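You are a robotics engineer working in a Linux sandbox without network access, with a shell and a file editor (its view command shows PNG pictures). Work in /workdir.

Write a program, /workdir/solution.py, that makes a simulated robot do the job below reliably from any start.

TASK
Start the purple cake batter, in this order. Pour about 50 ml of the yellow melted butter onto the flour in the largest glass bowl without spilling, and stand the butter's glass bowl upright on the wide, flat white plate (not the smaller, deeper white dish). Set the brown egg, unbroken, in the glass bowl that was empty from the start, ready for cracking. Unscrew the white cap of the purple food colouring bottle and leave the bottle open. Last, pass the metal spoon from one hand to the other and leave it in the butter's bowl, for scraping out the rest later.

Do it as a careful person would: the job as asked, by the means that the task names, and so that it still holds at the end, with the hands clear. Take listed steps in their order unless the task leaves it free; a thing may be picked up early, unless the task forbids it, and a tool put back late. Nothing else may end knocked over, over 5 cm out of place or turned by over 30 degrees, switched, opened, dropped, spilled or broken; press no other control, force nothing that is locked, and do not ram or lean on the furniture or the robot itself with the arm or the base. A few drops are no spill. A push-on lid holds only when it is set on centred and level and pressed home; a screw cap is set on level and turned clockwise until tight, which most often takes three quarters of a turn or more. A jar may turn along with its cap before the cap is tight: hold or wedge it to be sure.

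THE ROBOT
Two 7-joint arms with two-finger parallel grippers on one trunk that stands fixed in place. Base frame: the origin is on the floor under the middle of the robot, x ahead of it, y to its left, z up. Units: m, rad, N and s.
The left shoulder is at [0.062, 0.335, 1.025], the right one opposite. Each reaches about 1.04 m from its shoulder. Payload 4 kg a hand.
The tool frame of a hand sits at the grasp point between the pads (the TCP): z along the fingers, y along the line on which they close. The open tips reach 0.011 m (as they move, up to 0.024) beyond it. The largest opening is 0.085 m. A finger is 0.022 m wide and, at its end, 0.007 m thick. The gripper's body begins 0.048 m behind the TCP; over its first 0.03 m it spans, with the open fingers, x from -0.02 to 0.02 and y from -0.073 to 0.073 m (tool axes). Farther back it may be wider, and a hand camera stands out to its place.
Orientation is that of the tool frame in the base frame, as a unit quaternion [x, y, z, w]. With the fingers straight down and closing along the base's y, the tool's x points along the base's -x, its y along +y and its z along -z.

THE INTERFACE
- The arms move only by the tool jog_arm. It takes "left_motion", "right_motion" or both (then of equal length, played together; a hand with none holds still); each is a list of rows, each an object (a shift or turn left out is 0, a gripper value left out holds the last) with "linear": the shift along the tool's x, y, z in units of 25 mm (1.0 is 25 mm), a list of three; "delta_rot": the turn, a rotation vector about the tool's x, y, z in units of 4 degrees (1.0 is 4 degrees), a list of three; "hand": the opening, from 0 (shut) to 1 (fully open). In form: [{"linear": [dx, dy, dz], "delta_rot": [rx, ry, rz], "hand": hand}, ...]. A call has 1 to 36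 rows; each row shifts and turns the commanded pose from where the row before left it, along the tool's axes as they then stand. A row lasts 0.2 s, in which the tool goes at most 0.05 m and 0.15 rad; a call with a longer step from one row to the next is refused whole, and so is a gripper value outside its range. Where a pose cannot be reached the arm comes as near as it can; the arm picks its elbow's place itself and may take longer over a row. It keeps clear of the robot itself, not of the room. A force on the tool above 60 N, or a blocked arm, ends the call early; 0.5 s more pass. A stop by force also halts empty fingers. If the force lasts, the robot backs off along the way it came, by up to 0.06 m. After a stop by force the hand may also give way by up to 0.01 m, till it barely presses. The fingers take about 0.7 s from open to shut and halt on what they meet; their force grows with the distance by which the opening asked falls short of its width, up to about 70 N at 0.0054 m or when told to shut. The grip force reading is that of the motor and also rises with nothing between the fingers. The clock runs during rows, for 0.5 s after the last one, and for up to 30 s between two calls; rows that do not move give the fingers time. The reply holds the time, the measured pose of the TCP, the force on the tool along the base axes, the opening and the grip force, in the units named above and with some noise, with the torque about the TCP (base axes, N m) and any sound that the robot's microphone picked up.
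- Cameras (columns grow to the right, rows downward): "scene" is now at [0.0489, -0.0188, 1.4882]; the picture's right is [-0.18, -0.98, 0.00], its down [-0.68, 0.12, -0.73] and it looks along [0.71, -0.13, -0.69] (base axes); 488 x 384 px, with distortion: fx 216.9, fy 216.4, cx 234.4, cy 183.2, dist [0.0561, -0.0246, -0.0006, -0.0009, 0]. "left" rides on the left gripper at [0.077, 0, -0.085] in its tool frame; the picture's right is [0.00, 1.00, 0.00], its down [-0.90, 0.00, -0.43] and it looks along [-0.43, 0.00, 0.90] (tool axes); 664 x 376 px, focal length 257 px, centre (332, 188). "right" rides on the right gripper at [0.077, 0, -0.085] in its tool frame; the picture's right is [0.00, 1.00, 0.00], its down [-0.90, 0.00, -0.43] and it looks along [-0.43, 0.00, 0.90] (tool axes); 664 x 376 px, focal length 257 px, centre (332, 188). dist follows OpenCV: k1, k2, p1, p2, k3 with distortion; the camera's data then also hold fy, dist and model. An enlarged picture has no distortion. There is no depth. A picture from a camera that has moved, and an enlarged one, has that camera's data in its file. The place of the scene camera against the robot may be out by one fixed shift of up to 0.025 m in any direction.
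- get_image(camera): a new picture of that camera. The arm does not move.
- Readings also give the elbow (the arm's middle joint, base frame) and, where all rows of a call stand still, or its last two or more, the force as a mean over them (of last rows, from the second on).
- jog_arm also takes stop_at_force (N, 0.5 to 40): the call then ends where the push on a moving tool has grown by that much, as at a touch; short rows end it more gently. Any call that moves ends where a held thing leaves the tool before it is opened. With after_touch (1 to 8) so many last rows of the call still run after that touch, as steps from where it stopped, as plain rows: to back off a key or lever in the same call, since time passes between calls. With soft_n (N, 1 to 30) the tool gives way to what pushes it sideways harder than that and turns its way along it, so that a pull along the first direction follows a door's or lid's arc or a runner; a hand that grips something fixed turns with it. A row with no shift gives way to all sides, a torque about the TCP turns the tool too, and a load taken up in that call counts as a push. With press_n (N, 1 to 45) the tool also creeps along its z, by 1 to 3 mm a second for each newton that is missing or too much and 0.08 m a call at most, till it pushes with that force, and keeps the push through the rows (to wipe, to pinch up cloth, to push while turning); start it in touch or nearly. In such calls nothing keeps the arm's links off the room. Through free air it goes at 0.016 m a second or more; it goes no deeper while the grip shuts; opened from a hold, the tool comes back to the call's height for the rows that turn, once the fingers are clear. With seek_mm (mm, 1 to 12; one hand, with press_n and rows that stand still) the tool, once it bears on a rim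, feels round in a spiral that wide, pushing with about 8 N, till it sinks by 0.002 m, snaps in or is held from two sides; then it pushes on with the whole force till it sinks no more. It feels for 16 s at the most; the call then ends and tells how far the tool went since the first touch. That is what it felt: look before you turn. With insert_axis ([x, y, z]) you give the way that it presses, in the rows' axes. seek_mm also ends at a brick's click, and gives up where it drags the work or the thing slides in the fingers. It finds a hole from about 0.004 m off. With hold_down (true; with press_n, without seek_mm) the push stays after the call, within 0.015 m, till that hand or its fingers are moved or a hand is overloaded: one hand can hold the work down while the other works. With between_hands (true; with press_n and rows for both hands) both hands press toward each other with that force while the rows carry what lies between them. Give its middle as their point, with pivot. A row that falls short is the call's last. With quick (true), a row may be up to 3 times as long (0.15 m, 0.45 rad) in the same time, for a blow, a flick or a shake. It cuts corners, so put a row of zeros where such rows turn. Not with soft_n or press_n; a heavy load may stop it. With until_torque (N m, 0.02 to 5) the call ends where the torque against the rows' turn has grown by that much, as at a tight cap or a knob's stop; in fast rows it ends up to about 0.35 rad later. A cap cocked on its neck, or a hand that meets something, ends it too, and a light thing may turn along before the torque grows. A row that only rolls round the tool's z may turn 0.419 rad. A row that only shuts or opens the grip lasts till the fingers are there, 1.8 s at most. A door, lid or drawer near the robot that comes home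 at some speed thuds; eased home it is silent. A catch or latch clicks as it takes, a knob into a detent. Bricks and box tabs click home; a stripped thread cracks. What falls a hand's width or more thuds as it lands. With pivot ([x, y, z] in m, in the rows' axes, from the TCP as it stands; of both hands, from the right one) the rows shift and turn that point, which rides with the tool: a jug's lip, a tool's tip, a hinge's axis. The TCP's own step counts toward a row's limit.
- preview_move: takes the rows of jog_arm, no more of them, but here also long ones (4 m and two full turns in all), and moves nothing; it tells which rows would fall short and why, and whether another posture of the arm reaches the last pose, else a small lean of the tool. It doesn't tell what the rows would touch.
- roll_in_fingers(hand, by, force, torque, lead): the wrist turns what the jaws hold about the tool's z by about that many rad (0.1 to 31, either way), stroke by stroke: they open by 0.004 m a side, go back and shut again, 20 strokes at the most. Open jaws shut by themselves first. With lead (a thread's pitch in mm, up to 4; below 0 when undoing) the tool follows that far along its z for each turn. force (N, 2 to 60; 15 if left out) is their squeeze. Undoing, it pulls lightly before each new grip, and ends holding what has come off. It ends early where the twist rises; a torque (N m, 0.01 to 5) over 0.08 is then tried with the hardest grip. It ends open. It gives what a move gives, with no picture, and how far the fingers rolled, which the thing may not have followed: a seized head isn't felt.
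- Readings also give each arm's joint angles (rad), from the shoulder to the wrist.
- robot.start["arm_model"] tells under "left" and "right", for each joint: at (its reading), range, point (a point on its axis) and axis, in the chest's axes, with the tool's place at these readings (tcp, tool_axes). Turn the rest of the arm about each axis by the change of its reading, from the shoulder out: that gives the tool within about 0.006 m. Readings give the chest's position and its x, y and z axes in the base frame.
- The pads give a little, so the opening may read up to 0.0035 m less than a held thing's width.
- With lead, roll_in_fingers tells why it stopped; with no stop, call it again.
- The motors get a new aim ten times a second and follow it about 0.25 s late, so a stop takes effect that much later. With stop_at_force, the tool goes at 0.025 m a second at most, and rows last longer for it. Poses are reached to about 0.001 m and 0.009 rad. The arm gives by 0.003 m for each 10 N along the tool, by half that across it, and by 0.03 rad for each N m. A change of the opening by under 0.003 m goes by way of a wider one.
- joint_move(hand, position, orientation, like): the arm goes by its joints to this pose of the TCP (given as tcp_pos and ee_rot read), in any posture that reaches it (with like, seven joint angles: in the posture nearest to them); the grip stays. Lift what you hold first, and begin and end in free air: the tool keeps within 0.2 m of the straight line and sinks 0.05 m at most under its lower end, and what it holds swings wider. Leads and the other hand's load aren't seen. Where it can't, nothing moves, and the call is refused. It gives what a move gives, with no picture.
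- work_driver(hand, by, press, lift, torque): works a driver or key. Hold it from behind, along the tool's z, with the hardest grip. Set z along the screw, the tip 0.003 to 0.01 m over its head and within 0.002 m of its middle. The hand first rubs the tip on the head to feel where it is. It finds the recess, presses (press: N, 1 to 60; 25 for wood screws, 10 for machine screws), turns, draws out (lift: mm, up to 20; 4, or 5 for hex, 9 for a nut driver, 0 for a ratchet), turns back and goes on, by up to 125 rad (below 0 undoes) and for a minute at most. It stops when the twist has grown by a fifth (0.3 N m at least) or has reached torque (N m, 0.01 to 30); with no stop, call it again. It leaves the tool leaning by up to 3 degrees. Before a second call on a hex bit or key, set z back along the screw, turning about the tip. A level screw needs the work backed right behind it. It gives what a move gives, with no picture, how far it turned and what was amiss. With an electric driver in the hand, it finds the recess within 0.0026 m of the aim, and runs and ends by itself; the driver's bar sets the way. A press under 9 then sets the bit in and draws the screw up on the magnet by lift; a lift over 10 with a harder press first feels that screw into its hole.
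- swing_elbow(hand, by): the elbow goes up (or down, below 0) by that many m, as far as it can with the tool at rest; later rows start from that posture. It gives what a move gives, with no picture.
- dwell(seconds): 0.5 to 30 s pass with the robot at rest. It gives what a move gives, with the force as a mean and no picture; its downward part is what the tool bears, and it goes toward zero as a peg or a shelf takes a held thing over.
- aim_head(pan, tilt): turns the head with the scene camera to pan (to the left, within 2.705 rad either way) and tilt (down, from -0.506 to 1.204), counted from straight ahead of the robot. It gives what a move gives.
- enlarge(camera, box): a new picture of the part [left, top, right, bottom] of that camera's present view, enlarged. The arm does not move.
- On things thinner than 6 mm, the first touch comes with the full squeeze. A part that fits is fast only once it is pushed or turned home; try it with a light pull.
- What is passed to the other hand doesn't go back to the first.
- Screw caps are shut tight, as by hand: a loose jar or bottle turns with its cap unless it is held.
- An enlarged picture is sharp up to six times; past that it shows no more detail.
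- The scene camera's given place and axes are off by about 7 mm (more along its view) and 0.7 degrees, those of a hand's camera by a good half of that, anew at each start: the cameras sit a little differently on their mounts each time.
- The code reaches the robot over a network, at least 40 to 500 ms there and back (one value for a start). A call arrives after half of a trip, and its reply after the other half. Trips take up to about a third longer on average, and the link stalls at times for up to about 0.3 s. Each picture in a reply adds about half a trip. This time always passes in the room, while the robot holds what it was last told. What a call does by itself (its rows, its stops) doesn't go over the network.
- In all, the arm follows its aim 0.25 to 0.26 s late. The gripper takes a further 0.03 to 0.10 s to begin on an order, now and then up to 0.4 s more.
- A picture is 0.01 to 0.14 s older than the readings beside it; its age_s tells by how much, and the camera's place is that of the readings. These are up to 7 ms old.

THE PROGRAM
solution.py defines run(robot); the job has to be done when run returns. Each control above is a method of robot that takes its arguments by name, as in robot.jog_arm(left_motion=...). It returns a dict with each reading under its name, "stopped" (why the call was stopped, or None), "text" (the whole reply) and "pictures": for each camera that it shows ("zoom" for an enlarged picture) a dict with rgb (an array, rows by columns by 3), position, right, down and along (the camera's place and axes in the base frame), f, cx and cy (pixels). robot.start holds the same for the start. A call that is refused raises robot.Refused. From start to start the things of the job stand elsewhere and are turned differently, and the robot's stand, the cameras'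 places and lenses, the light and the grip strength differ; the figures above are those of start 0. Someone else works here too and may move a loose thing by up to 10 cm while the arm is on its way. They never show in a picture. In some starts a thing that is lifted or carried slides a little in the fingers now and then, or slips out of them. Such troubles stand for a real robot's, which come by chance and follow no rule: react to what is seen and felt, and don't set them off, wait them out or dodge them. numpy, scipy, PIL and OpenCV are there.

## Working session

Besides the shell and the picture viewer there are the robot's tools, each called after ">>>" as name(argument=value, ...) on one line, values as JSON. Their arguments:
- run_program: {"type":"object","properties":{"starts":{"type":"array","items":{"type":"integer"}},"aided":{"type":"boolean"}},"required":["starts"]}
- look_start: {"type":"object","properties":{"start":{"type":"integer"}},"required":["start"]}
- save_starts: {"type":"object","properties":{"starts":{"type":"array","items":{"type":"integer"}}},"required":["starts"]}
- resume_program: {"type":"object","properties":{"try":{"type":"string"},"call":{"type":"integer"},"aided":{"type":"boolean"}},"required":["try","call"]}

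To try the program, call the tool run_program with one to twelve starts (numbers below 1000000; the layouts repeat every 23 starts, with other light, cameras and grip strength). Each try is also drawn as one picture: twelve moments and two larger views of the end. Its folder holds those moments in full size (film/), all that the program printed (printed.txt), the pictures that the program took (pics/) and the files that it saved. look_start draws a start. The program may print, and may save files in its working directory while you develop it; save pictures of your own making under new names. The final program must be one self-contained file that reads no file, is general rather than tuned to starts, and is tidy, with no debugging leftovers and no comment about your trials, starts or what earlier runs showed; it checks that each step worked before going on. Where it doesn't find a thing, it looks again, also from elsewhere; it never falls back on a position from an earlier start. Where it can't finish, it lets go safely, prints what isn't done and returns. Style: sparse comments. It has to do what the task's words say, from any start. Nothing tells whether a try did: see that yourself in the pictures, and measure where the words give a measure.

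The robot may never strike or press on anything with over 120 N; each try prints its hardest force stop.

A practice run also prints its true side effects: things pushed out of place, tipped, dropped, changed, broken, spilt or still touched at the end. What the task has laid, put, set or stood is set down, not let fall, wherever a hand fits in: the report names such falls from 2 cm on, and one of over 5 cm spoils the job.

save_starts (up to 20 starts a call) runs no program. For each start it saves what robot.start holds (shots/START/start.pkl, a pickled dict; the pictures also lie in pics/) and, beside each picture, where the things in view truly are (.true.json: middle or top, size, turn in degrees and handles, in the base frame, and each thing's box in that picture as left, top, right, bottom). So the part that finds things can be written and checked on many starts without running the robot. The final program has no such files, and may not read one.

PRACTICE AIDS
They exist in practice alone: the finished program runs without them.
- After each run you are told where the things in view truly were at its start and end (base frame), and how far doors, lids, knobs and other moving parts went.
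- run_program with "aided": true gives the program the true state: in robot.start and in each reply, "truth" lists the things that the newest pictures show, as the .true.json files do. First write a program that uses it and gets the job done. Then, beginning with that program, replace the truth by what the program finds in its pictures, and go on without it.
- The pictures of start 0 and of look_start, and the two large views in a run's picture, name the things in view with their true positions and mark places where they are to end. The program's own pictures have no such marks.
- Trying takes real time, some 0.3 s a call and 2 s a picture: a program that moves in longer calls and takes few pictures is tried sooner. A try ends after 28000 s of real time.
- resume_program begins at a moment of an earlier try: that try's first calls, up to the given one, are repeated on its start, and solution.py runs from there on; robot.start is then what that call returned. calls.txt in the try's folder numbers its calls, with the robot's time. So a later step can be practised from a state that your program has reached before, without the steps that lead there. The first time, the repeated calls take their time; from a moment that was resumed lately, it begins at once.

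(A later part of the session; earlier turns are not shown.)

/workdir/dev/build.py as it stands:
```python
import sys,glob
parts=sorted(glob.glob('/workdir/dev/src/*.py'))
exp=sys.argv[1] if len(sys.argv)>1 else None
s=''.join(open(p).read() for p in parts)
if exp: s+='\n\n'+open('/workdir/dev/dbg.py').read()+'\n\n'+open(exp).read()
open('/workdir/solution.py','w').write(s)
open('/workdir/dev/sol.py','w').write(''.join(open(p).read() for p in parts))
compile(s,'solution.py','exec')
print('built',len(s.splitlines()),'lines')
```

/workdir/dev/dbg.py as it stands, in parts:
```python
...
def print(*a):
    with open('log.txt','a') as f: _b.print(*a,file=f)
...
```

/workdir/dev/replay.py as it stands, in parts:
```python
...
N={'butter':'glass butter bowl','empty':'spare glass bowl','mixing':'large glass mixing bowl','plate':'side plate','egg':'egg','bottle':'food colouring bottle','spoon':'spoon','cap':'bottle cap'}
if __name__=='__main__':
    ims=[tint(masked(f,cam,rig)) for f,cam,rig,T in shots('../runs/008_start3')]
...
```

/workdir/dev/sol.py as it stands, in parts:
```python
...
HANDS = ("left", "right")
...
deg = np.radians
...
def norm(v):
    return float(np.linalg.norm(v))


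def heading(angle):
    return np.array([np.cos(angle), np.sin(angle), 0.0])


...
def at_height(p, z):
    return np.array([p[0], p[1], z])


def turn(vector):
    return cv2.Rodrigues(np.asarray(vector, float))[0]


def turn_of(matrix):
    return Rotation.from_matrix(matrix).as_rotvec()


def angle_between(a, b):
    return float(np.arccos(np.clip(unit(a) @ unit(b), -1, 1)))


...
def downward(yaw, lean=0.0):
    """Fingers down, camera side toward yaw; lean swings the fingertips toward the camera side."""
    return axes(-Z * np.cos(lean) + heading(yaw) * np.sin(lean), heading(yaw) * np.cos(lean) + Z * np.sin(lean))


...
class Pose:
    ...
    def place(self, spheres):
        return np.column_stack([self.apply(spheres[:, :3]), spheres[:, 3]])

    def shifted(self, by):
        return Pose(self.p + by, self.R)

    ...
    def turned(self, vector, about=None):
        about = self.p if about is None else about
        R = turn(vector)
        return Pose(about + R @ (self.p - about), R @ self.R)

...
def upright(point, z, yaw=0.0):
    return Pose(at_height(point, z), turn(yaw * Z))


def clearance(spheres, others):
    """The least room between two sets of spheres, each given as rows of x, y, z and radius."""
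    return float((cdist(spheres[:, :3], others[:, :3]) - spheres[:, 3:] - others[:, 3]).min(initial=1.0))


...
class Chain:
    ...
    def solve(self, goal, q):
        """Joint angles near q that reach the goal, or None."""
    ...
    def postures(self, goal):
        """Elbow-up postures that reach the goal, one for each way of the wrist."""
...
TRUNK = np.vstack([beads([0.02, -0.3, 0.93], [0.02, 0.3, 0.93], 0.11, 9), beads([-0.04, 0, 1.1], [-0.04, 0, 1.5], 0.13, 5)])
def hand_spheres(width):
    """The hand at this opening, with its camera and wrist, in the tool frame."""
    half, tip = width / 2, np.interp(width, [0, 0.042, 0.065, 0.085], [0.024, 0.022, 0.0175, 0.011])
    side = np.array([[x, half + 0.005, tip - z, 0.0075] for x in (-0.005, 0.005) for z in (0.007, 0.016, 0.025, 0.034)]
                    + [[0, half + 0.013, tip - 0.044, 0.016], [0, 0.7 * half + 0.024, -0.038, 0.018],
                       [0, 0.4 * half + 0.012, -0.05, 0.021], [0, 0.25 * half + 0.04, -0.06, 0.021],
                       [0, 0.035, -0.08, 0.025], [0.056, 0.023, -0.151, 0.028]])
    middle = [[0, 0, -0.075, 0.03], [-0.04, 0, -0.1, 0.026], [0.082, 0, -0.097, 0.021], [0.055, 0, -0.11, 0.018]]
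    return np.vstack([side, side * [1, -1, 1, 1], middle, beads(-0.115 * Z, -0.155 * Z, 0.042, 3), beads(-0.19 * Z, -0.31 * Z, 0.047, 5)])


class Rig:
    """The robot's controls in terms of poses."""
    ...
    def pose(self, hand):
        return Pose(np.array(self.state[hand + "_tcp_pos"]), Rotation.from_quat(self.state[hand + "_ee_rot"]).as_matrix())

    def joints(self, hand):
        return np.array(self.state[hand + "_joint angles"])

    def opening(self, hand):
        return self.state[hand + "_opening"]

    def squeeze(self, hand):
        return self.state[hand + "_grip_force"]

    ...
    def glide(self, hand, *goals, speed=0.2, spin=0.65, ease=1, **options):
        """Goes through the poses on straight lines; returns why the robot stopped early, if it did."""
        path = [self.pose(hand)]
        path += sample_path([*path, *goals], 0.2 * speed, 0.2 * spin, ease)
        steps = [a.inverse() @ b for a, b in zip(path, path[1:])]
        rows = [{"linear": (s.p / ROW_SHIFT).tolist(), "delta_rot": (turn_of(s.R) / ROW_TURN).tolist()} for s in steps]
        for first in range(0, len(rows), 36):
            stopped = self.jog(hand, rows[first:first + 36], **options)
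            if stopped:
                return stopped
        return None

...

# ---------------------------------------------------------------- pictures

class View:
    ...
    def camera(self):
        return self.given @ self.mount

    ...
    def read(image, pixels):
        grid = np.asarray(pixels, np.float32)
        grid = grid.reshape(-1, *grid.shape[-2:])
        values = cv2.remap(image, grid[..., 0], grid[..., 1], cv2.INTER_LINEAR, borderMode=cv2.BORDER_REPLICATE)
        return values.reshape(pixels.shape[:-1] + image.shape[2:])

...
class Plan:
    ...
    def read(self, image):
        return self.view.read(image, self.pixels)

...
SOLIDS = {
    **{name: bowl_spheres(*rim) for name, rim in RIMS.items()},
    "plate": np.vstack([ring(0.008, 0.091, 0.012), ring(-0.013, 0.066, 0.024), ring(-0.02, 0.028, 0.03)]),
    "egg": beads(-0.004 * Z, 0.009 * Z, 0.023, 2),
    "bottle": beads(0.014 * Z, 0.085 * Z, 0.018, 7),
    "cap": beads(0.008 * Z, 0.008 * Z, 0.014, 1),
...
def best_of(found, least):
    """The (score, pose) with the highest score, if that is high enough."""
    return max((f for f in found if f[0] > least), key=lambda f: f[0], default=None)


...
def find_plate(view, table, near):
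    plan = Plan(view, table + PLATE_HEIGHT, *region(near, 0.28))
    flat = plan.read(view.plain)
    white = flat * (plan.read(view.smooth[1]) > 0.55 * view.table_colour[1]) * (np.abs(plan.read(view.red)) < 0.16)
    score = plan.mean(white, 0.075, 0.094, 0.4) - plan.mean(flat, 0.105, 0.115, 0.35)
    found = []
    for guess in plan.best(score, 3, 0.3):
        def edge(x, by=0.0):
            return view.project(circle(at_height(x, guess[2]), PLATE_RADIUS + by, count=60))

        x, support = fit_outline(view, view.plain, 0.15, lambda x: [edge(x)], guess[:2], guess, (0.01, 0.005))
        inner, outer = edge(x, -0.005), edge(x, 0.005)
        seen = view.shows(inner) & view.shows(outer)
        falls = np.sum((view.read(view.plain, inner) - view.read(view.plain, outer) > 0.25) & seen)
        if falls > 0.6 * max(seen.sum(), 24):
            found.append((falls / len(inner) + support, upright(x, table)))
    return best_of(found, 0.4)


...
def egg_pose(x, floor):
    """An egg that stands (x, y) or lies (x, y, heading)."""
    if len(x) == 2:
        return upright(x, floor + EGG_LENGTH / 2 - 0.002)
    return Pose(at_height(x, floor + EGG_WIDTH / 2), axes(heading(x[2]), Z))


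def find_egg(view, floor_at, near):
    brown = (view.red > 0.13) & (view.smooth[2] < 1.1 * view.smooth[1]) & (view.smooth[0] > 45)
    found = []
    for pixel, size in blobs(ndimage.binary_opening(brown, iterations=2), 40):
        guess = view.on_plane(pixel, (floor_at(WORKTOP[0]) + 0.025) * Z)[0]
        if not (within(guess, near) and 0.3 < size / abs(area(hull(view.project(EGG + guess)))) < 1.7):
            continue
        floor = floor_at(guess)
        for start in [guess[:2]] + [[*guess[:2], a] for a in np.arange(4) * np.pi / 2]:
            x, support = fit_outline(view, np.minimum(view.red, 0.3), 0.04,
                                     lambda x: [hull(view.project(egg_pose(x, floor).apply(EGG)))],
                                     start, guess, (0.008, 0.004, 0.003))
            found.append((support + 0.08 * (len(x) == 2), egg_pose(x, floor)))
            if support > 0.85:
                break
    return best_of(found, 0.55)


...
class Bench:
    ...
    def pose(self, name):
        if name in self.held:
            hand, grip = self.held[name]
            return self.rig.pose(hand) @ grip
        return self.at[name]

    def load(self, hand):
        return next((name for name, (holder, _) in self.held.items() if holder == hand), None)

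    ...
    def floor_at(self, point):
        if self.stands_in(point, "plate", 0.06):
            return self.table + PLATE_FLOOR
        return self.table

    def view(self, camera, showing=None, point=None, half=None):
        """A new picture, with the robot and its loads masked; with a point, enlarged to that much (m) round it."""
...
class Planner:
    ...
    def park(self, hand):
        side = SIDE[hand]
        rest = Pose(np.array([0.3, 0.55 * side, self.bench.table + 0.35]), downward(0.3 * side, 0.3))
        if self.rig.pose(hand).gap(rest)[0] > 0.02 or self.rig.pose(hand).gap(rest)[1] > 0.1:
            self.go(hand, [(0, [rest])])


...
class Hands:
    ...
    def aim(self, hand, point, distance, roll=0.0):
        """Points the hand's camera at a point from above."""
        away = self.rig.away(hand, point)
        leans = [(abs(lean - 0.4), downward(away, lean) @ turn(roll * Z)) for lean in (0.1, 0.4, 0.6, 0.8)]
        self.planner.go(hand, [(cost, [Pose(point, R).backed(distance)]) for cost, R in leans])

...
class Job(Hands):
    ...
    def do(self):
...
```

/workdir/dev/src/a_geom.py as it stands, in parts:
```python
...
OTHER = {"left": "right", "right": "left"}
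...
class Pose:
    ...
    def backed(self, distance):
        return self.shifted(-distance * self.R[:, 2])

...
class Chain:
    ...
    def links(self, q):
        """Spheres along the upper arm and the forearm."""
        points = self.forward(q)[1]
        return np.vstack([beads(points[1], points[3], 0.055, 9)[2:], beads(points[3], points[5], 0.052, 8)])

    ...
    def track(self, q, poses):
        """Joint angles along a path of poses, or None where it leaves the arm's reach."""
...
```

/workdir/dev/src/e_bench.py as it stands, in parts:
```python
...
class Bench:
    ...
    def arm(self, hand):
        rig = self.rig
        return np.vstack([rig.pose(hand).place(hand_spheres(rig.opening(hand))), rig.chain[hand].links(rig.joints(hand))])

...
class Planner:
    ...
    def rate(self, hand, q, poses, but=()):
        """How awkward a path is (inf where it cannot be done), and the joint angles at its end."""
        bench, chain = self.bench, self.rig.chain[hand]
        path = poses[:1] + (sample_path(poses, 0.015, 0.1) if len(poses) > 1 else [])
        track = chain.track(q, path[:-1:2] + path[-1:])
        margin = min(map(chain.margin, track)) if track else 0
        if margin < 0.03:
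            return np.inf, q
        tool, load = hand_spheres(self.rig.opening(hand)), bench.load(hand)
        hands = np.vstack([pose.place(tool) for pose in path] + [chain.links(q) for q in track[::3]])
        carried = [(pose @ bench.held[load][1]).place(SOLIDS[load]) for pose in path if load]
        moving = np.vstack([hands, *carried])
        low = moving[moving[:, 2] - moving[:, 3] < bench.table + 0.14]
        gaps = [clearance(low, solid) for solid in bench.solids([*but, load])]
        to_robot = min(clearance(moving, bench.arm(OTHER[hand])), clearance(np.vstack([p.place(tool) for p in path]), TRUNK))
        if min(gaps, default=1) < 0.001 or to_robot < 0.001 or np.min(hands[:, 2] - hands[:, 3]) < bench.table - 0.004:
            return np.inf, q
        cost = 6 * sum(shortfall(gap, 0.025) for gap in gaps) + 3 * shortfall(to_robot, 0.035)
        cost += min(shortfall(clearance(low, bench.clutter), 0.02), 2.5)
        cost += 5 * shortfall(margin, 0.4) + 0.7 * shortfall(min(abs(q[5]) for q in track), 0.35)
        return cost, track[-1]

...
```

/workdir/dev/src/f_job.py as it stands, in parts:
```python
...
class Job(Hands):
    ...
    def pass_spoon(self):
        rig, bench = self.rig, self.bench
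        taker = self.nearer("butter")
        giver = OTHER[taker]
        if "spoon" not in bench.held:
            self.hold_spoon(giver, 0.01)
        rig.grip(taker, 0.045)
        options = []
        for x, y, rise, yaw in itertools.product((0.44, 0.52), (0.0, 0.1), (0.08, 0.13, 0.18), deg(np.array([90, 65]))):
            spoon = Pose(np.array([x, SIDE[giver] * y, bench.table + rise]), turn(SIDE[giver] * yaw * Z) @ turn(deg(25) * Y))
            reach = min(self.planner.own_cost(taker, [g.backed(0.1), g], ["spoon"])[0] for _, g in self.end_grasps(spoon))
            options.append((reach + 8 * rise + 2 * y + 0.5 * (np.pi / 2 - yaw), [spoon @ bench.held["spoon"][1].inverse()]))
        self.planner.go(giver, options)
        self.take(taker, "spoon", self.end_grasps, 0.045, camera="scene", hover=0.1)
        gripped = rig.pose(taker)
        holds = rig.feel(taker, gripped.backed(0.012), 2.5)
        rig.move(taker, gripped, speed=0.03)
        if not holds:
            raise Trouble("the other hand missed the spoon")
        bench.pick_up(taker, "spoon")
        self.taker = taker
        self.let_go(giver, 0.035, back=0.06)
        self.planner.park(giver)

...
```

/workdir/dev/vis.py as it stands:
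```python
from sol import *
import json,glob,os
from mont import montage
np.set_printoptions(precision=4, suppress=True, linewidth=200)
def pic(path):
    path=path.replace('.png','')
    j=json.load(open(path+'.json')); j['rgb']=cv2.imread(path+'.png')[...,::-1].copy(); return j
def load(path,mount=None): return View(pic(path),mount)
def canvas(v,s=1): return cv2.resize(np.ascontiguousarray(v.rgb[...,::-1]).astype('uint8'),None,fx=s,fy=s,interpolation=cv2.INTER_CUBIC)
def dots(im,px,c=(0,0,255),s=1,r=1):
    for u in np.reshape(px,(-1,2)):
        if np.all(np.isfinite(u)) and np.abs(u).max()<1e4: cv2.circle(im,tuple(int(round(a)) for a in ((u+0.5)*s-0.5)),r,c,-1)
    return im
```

View /workdir/dev/m.png

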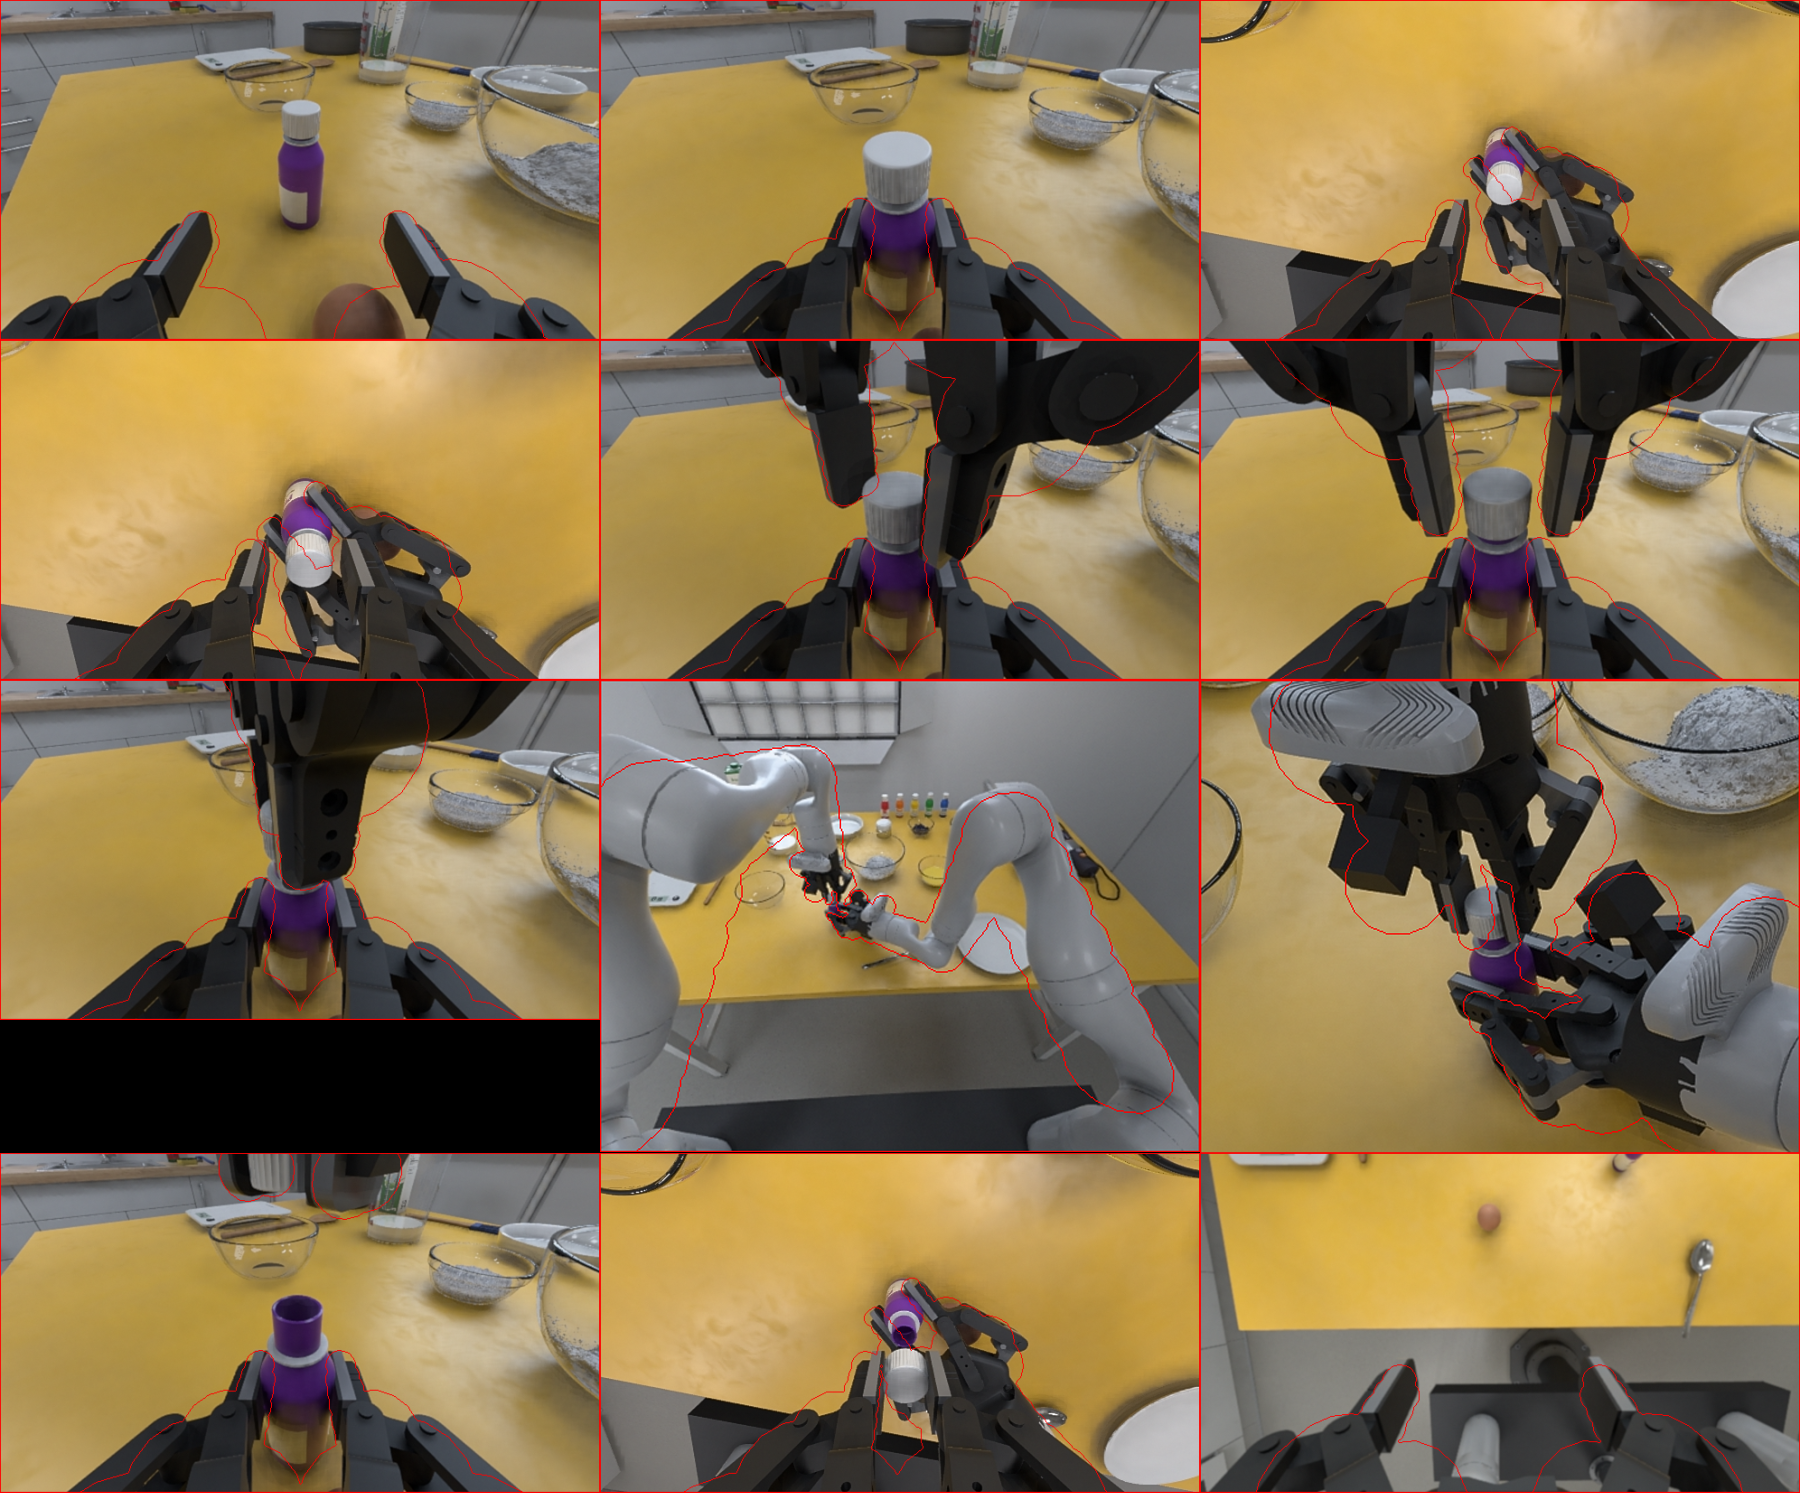

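View /workdir/dev/m2.png

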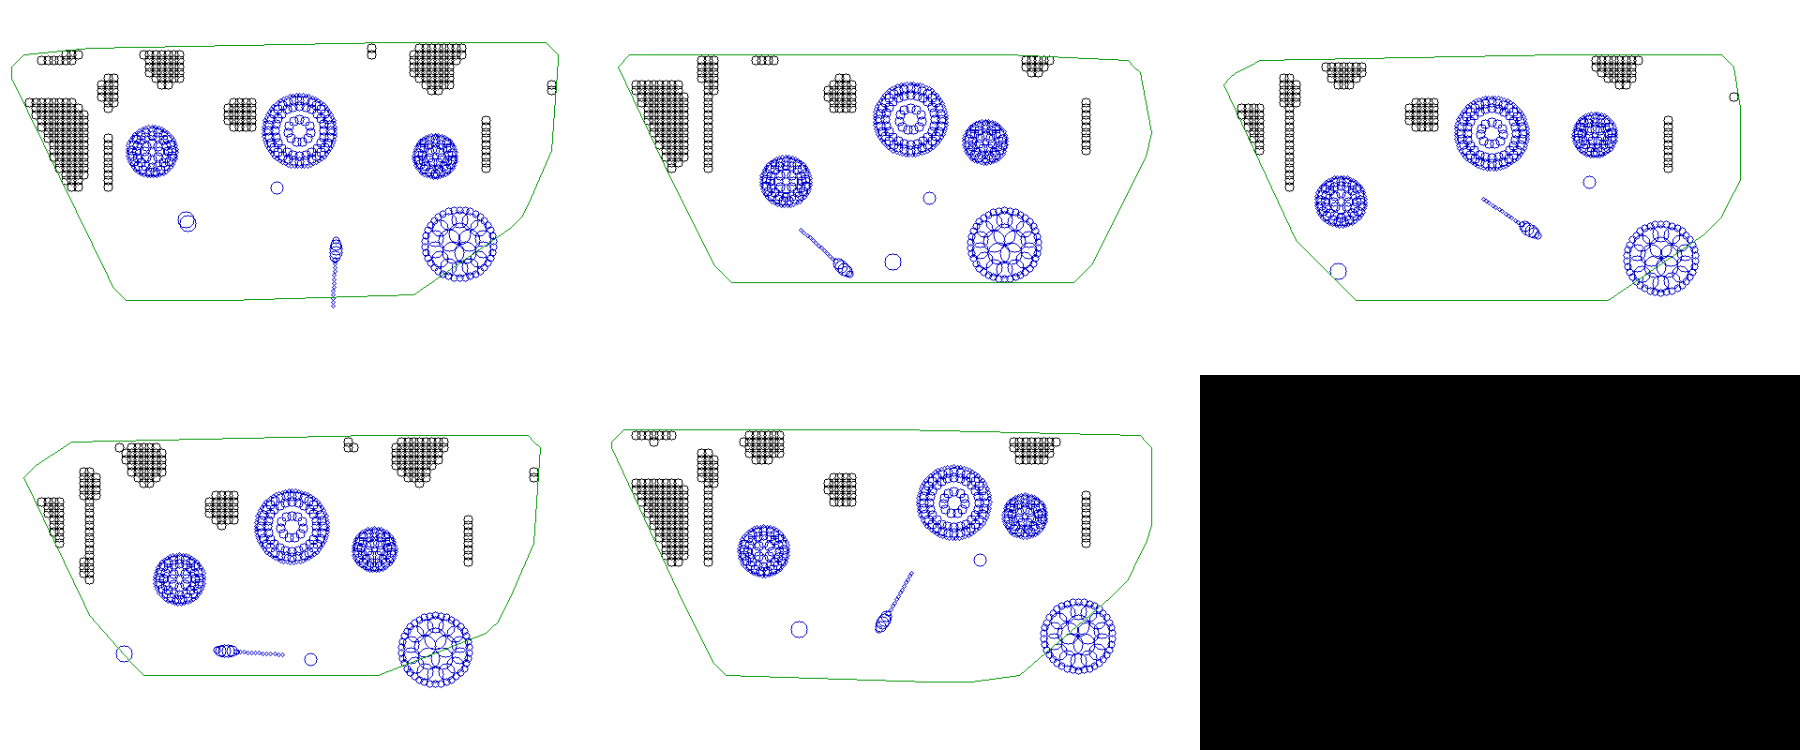

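```bash
cd /workdir/dev && python3 - <<'EOF'
b=open('src/b_rig.py').read()
b=b.replace('''                    + [[0, half + 0.013, tip - 0.044, 0.016], [0, 0.7 * half + 0.024, -0.038, 0.018],
                       [0, 0.4 * half + 0.012, -0.05, 0.021], [0, 0.25 * half + 0.04, -0.06, 0.021],
                       [0, 0.035, -0.08, 0.025], [0.056, 0.023, -0.151, 0.028]])''','''                    + [[0, half + 0.013, tip - 0.046, 0.016], [0, half + 0.027, tip - 0.051, 0.017],
                       [0, 0.6 * half + 0.039, -0.048, 0.018], [0, 0.25 * half + 0.049, -0.068, 0.018],
                       [0, 0.55 * half + 0.013, -0.05, 0.019], [0, 0.03, -0.08, 0.025], [0.058, 0.025, -0.151, 0.028]])''')
open('src/b_rig.py','w').write(b)
d=open('src/d_things.py').read()
d=d.replace("    return best_of(found, 0.4)\n","    return best_of(found, 0.75)\n")
d=d.replace('''        floor = floor_at(guess)
''','''        floor = floor_at(guess)
        benefit_of_doubt = 0.08 if angle_between(view.camera.p - guess, Z) < deg(35) else 0.3
''')
d=d.replace('''            found.append((support + 0.08 * (len(x) == 2), egg_pose(x, floor)))
''','''            found.append((support + benefit_of_doubt * (len(x) == 2 and support > 0.55), egg_pose(x, floor)))
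''')
open('src/d_things.py','w').write(d)
EOF
cd .. && python3 dev/build.py && cd dev && cat > mock.py <<'EOF'
# kinematic stand-in: checks the job's logic and the planner, with true poses instead of pictures
import sys,time,json,pickle,builtins
import sol
from sol import *
from replay import N
np.set_printoptions(precision=3,suppress=True,linewidth=200)
def layout(i):
    d={}
    for c in ['scene','left','right']:
        for t in json.load(open(f'/workdir/shots/{i}/pics/000_{c}.true.json'))['things']: d[t['name']]=t
    at={n:upright(d[N[n]]['centre'],0.85) for n in ('butter','empty','mixing','plate','bottle')}
    at['egg']=egg_pose(d['egg']['centre'][:2],0.85); at['spoon']=upright(d['spoon']['centre'],0.85,deg(d['spoon']['yaw']))
    return at
class Robot:
    class Refused(Exception): pass
    def __init__(s,i):
        s.start=pickle.load(open(f'/workdir/shots/{i}/start.pkl','rb')); s.st={k:v for k,v in s.start.items() if k!='pictures'}
        r=Rig(s); s.chain=r.chain; s.q={h:r.joints(h) for h in HANDS}; s.P={h:r.pose(h) for h in HANDS}; s.t=0; s.swings=0; s.pics=0
    def reply(s,stopped=None):
        for h in HANDS:
            s.st[h+'_tcp_pos']=s.P[h].p; s.st[h+'_ee_rot']=Rotation.from_matrix(s.P[h].R).as_quat(); s.st[h+'_joint angles']=s.q[h]
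        s.st['stopped']=stopped; s.st['time_s']=s.t; return dict(s.st)
    def jog_arm(s,stop_at_force=None,**m):
        (k,rows),=m.items(); h=k.split('_')[0]; assert 1<=len(rows)<=36
        s.t+=0.7
        for r in rows:
            s.t+=0.2
            if 'hand' in r:
                w=r['hand']*0.085; s.t+=0.6; holds=w==0 or abs(w-0.04)<1e-6
                s.st[h+'_opening']=({0:s.width}.get(w,0.0415) if holds else w); s.st[h+'_grip_force']=30 if holds else 0; continue
            d=Pose(np.array(r['linear'])*0.025,turn(np.array(r['delta_rot'])*deg(4))); assert norm(d.p)<=0.05 and norm(turn_of(d.R))<=0.15
            q=s.chain[h].solve(s.P[h]@d,s.q[h])
            if q is None: return s.reply()
            s.q[h]=q; s.P[h]=s.P[h]@d
        return s.reply('touch' if stop_at_force in (2.5,) else None)
    def joint_move(s,hand,position,orientation,like):
        g=Pose(np.array(position),Rotation.from_quat(orientation).as_matrix()); qs=s.chain[hand].postures(g)
        if not qs: raise s.Refused('no way')
        s.q[hand]=min(qs,key=lambda q:norm(q-like)); s.P[hand]=g; s.t+=8; s.swings+=1; return s.reply()
    def dwell(s,seconds): s.t+=seconds; return s.reply()
    def aim_head(s,**k): return s.reply()
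def trial(i,seed=None,verbose=False):
    log=[]
    sol.print=lambda *a: (log.append(' '.join(map(str,a))), verbose and builtins.print(*a))
    robot=Robot(i); at=layout(i); job=Job(robot); b=job.bench; rig=job.rig
    if seed is not None:
        rng=np.random.default_rng(seed)
        for n in rng.permutation(list(at)):
            for _ in range(50):
                p=at[n].shifted(rng.uniform(0,0.1 if n not in('mixing',) else 0.07)*heading(rng.uniform(0,6.3)))
                if n=='spoon': p=p.turned(rng.uniform(0,6.3)*Z)
                if p.p[0]>(0.4 if n=='plate' else 0.34) and all(clearance(p.place(SOLIDS[n]),o.place(SOLIDS[m]))>0.025 for m,o in at.items() if m!=n): at[n]=p;break
    def survey():
        for h in HANDS: job.planner.park(h)
        for h in HANDS:
            for d,roll in ((0.3,0),(0.15,1.3),(0.19,-1.3)): job.aim(h,at_height(at['empty' if h=='left' else 'butter'].p,0.91),d,roll)
            job.planner.park(h)
        b.at=dict(at); b.clutter,b.edge=pickle.load(open('/workdir/dev/clutter1.pkl','rb')); b.edge=np.array([[0.3,-0.8],[1.1,-0.8],[1.1,0.8],[0.3,0.8]])
    job.survey=survey
    def locate(name,*c):
        robot.pics+=1; robot.width={'butter':0.0047,'bottle':0.032,'spoon':0.006}.get(name,0.02); return True
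    b.locate=locate; b.view=lambda *a,**k:None
    ml=[80,32]; sol.gauge_butter=lambda v,bowl: ml.pop(0) if len(ml)>1 else ml[0]
    sol.whiteness=lambda *a:0; sol.match_spoon=lambda *a:True
    feel=rig.feel
    def feel2(hand,goal,force,speed=0.01):
        if force==2 and speed<0.02: feel(hand,goal.shifted(0.015*Z),force,speed); return True
        if force==5: robot.width=0.0235
        return feel(hand,goal,force,speed)
    rig.feel=feel2
    t=time.time(); job.do()
    plans=[l.split() for l in log if l.startswith('PLAN')]
    builtins.print(i,seed,f'sim {robot.t:.0f} cpu {time.time()-t:.0f} swings {robot.swings} looks {robot.pics}',' '.join(p[1][0]+p[4]+('S' if p[5]=='swing' else '') for p in plans[10:]),[l for l in log if l.startswith(('Try','Not','The'))],flush=True)
if __name__=='__main__':
    for a in sys.argv[1:]:
        v=a.endswith('v'); a=a.rstrip('v').split(':'); trial(int(a[0]),int(a[1]) if len(a)>1 else None,v)
EOF
export OMP_NUM_THREADS=1 OPENBLAS_NUM_THREADS=1; timeout 500 python3 mock.py 0v
```

```text
built 1649 lines
PLAN left 1 1 2.5 swing
PLAN right 1 1 2.5 swing
PLAN left 4 4 0.0 1
PLAN left 4 4 0.0 1
PLAN left 4 4 0.0 1
PLAN left 1 1 0.0 1
PLAN right 4 4 0.0 1
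PLAN right 4 4 0.0 1
PLAN right 4 4 0.0 1
PLAN right 1 1 0.0 1
PLAN right 18 4 0.11 1
TAKE butter 0.12 True 0.0 0.0
TAKE butter 0.06 True 0.0 0.0
TAKE butter 0 True 0.0 0.0
BUTTER 80
PLAN right 21 13 0.67 3
PLAN right 6 4 0.31 3
BUTTER 32
PLAN right 11 7 0.12 1
PUT butter (0.0, 0.0)
TOUCH True -1.1102230246251565e-16 None
PLAN right 1 1 0.0 1
PLAN left 27 4 0.0 1
TAKE egg 0.12 True 0.0 0.0
TAKE egg 0.06 True 0.0 0.0
TAKE egg 0 True 0.0 0.0
PLAN left 11 4 0.06 3
PUT egg (0.0, 2.5974351194051304e-16)
TOUCH True 2.220446049250313e-16 None
PLAN left 1 1 0.0 1
PLAN right 24 19 0.56 1
TAKE bottle 0.1 True 0.0 0.0
TAKE bottle 0.06 True 0.0 0.0
TAKE bottle 0 True 0.0 0.0
PLAN left 33 29 2.37 1
PLAN left 16 16 2.89 3
PUT cap (0.0, 0.0)
TOUCH True 0.0 None
PLAN left 1 1 0.0 1
PLAN right 1 1 0.0 1
PLAN left 6 4 0.0 1
TAKE spoon 0.12 True 0.0 0.0
TAKE spoon 0.06 True 0.0 0.0
TAKE spoon 0 True 0.0 0.0
PLAN left 24 24 inf None
Trying to pass the spoon: the left hand finds no way
PLAN left 24 24 inf None
Trying to pass the spoon: the left hand finds no way
PLAN left 24 24 inf None
Trying to pass the spoon: the left hand finds no way
PLAN left 24 24 inf None
Trying to pass the spoon: the left hand finds no way
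PLAN left 8 4 0.36 1
PUT spoon (0.0, 0.0)
TOUCH True 0.0 None
PLAN left 1 1 0.74 1
Not done: pass the spoon; leave the spoon in the butter's bowl
0 None sim 227 cpu 9 swings 2 looks 37 r0.11 r0.67 r0.31 r0.12 r0.0 l0.0 l0.06 l0.0 r0.56 l2.37 l2.89 l0.0 r0.0 l0.0 linf linf linf linf l0.36 l0.74 ['Trying to pass the spoon: the left hand finds no way', 'Trying to pass the spoon: the left hand finds no way', 'Trying to pass the spoon: the left hand finds no way', 'Trying to pass the spoon: the left hand finds no way', "Not done: pass the spoon; leave the spoon in the butter's bowl"]
```

```bash
cd /workdir/dev && python3 - <<'EOF'
e=open('src/e_bench.py').read()
e=e.replace('''        to_robot = min(clearance(moving, bench.arm(OTHER[hand])), clearance(np.vstack([p.place(tool) for p in path]), TRUNK))
''','''        to_robot = clearance(hands, TRUNK)
        if OTHER[hand] not in but:
            to_robot = min(to_robot, clearance(moving, bench.arm(OTHER[hand])))
''')
e=e.replace('''        hands = np.vstack([pose.place(tool) for pose in path] + [chain.links(q) for q in track[::3]])
        carried = [(pose @ bench.held[load][1]).place(SOLIDS[load]) for pose in path if load]
        moving = np.vstack([hands, *carried])
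''','''        hands = np.vstack([pose.place(tool) for pose in path])
        carried = [(pose @ bench.held[load][1]).place(SOLIDS[load]) for pose in path if load]
        moving = np.vstack([hands, *carried, *map(chain.links, track[::3])])
''')
open('src/e_bench.py','w').write(e)
f=open('src/f_job.py').read()
f=f.replace('''[g.backed(0.1), g], ["spoon"])[0]''','''[g.backed(0.1), g], ["spoon", giver])[0]''')
open('src/f_job.py','w').write(f)
EOF
cd .. && python3 dev/build.py && cd dev; export OMP_NUM_THREADS=1 OPENBLAS_NUM_THREADS=1; (timeout 500 python3 mock.py 0 1 2 3 4 5 0:1 1:1 2:1 3:1 4:1 5:1 > o1.txt 2>&1 &  timeout 500 python3 mock.py 6 7 8 9 10 11 6:1 7:1 8:1 9:1 10:1 11:1 > o2.txt 2>&1; wait); cut -c1-400 o1.txt o2.txt
```

```text
built 1651 lines
0 None sim 243 cpu 9 swings 2 looks 40 r0.11 r0.67 r0.31 r0.12 r0.0 l0.0 l0.06 l0.0 r0.56 l2.37 l2.89 l0.0 r0.0 l0.0 l0.64 r0.0 l0.0 r0.19 r0.0 []
1 None sim 247 cpu 11 swings 2 looks 40 r0.0 r0.64 r0.31 r0.0 r0.0 l0.0 l0.06 l0.0 r1.69 l3.29 l2.88 l0.0 r0.28 l0.0 l0.64 r0.0 l0.0 r0.19 r0.0 []
2 None sim 258 cpu 14 swings 3 looks 40 r0.0 r0.62 r0.26 r0.24 r0.0 l0.0 l0.06 l0.0 l0.33 r4.45S r2.69 r0.0 l0.05 l0.0 l1.04 r0.0 l0.0 r0.19 r0.0 []
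3 None sim 241 cpu 11 swings 0 looks 40 r0.0 r0.77 r0.36 r0.0 r0.0 l0.17 l0.3 l0.0 r0.61 l2.55 l2.82 l0.0 r0.2 l0.0 l0.64 r0.0 l0.0 r0.19 r0.04 []
4 None sim 253 cpu 15 swings 1 looks 45 r0.0 r0.09 r0.5 r0.13 r0.0 l0.0 l0.06 l0.0 l1.73 rinf l1.91 r5.38 r4.65 r0.34 l0.35 l0.23 l0.64 r0.0 l0.0 r0.19 r0.0 ['Trying to open the bottle: the right hand finds no way']
5 None sim 260 cpu 14 swings 3 looks 40 r0.0 r0.69 r0.31 r0.42 r0.0 l0.0 l0.06 l0.0 l0.87 r1.73 r3.52 r0.0 l0.05 l0.0 l1.04 r0.0 l2.5S r0.19 r0.0 []
0 1 sim 245 cpu 13 swings 2 looks 40 r0.08 r0.64 r0.31 r0.12 r0.0 l0.0 l0.06 l0.0 r0.93 l2.2 l3.02 l0.0 r0.13 l0.63 l0.64 r0.0 l0.0 r0.19 r0.0 []
1 1 sim 246 cpu 14 swings 2 looks 40 r0.0 r0.63 r0.31 r0.0 r0.0 l0.0 l0.06 l0.0 r1.54 l2.15 l2.78 l0.0 r0.31 l0.63 l0.64 r0.0 l0.0 r0.19 r0.0 []
2 1 sim 252 cpu 13 swings 3 looks 40 r0.0 r0.61 r0.29 r0.24 r0.0 l0.0 l0.06 l0.0 l0.57 r4.45S r2.82 r0.0 l0.21 l0.0 l0.64 r0.0 l0.0 r0.21 r0.0 []
3 1 sim 240 cpu 9 swings 0 looks 40 r0.0 r0.58 r0.3 r0.0 r0.05 l0.0 l0.06 l0.0 r0.61 l2.06 l3.29 l0.0 r0.06 l0.0 l0.64 r0.01 l0.0 r0.19 r0.84 []
4 1 sim 249 cpu 10 swings 1 looks 40 r0.0 r0.72 r0.3 r0.0 r0.0 l0.0 l0.06 l0.0 l2.47 r4.02 r3.35 r0.01 l0.05 l1.0 l1.11 r0.0 l0.29 r0.21 r0.87 []
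5 1 sim 253 cpu 11 swings 3 looks 40 r0.0 r0.5 r0.3 r0.0 r0.36 l0.0 l0.06 l0.0 l1.0 r4.08S r3.13 r0.18 l0.64 l0.0 l0.64 r0.0 l0.0 r0.19 r0.0 []
6 None sim 255 cpu 12 swings 4 looks 40 r0.0 r0.67 r0.24 r0.0 r0.0 l0.0 l0.06 l0.0 l1.72 r4.7 r4.65 r2.27 l0.05 l1.42 l1.04 r2.5S l0.0 r0.67 r2.5S []
7 None sim 241 cpu 9 swings 1 looks 40 r0.0 r0.49 r0.25 r0.0 r0.0 l0.0 l0.06 l0.0 r1.43 l6.41 l3.89 l0.0 r0.0 l0.0 l0.64 r0.0 l0.0 r0.19 r0.0 []
8 None sim 235 cpu 9 swings 0 looks 40 r0.0 r0.63 r0.25 r0.0 r0.0 l0.03 l0.06 l0.0 l1.95 r3.59 r3.33 r0.0 l0.0 l0.0 l0.79 r0.0 l0.0 r0.19 r0.95 []
9 None sim 254 cpu 12 swings 1 looks 40 r0.0 r0.53 r0.29 r0.0 r0.0 l0.14 l0.15 l0.0 r2.25 l5.51S l5.53 l0.63 r0.05 l0.0 l1.04 r1.64 l0.96 r2.16 r1.58 []
10 None sim 252 cpu 13 swings 2 looks 40 r0.0 r0.65 r0.26 r0.0 r0.0 l0.0 l0.06 l0.0 l0.71 r1.94 r3.67 r0.0 l1.02 l0.75 l3.14 r0.2 l2.5S r0.7 r0.0 []
11 None sim 245 cpu 11 swings 1 looks 40 r0.0 r0.6 r0.27 r0.0 r0.0 l0.0 l0.06 l0.0 l0.62 r2.45 r3.67 r0.08 l0.05 l0.0 l1.04 r0.0 l0.0 r0.19 r0.49 []
6 1 sim 248 cpu 8 swings 2 looks 40 r0.0 r0.65 r0.3 r0.0 r0.0 l0.55 l0.06 l0.0 r0.57 l2.17 l3.08 l0.0 r0.12 l3.25 l1.73 r0.05 l0.0 r0.28 r0.03 []
7 1 sim 239 cpu 10 swings 1 looks 40 r0.0 r0.5 r0.28 r0.0 r0.0 l0.14 l0.06 l0.0 r1.49 l2.44 l2.91 l0.0 r0.21 l0.0 l0.64 r0.0 l0.33 r0.19 r0.0 []
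8 1 sim 250 cpu 12 swings 1 looks 40 r0.0 r0.82 r0.3 r0.24 r0.0 l0.0 l0.06 l0.0 l1.75 r2.29 r3.46 r0.47 l0.82 l0.0 l0.64 r0.65 l0.0 r0.19 r2.5S []
9 1 sim 242 cpu 14 swings 0 looks 40 r0.0 r0.56 r0.31 r0.0 r0.0 l0.0 l0.3 l0.0 r1.98 l3.05 l3.12 l0.0 r0.69 l0.0 l0.64 r0.0 l0.0 r0.24 r0.0 []
10 1 sim 304 cpu 15 swings 1 looks 46 r0.0 r0.66 r0.31 r0.0 r0.0 l0.0 l0.06 l0.0 l1.07 r1.79 r3.38 r0.03 l0.58 l0.4 r2.49 r3.3 r0.1 l1.2 l0.0 l0.64 r0.0 l0.63 r0.33 r0.0 ['Trying to open the bottle: the left hand did not arrive: it fell short']
11 1 sim 248 cpu 12 swings 2 looks 40 r0.0 r0.6 r0.28 r0.0 r0.0 l0.0 l0.06 l0.0 l1.22 r3.82S r3.02 r0.0 l0.17 l0.02 l0.64 r0.0 l0.41 r0.32 r0.0 []
```

```bash
cd /workdir/dev && python3 - <<'EOF'
from sol import *
for lean,h,back in ((78,0.051,0.006),(78,0.051,0.011),(70,0.051,0.011),(70,0.042,0.011),(74,0.045,0.011),(62,0.035,0.011)):
    H=Pose(h*Z,downward(0,deg(lean))).backed(back).place(hand_spheres(0.032))
    out=[]
    for yaw in range(0,181,15):
        T=Pose(0.107*Z,downward(deg(yaw))).place(hand_spheres(0.04))
        out.append(round(1000*clearance(T[T[:,2]>0.115],H)))
    print(lean,h,back,out,'low',round(1000*(H[:,2]-H[:,3]).min()), 'tips',round(1000*clearance(T,H)))
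EOF
```

```text
78 0.051 0.006 [23, 24, 29, 21, 8, -2, -6, -2, 8, 21, 25, 14, 9] low 8 tips 9
78 0.051 0.011 [25, 27, 31, 25, 12, 3, -1, 3, 12, 25, 25, 13, 9] low 9 tips 9
70 0.051 0.011 [7, 9, 14, 14, 0, -12, -17, -12, 0, 14, 15, 3, -2] low 25 tips -2
70 0.042 0.011 [14, 16, 20, 13, 0, -11, -17, -11, 0, 13, 21, 11, 7] low 16 tips 7
74 0.045 0.011 [20, 22, 27, 19, 6, -4, -9, -4, 6, 19, 24, 13, 8] low 11 tips 8
62 0.035 0.011 [5, 6, 9, 3, -10, -23, -32, -23, -10, 3, 9, 7, 10] low 21 tips 10
```

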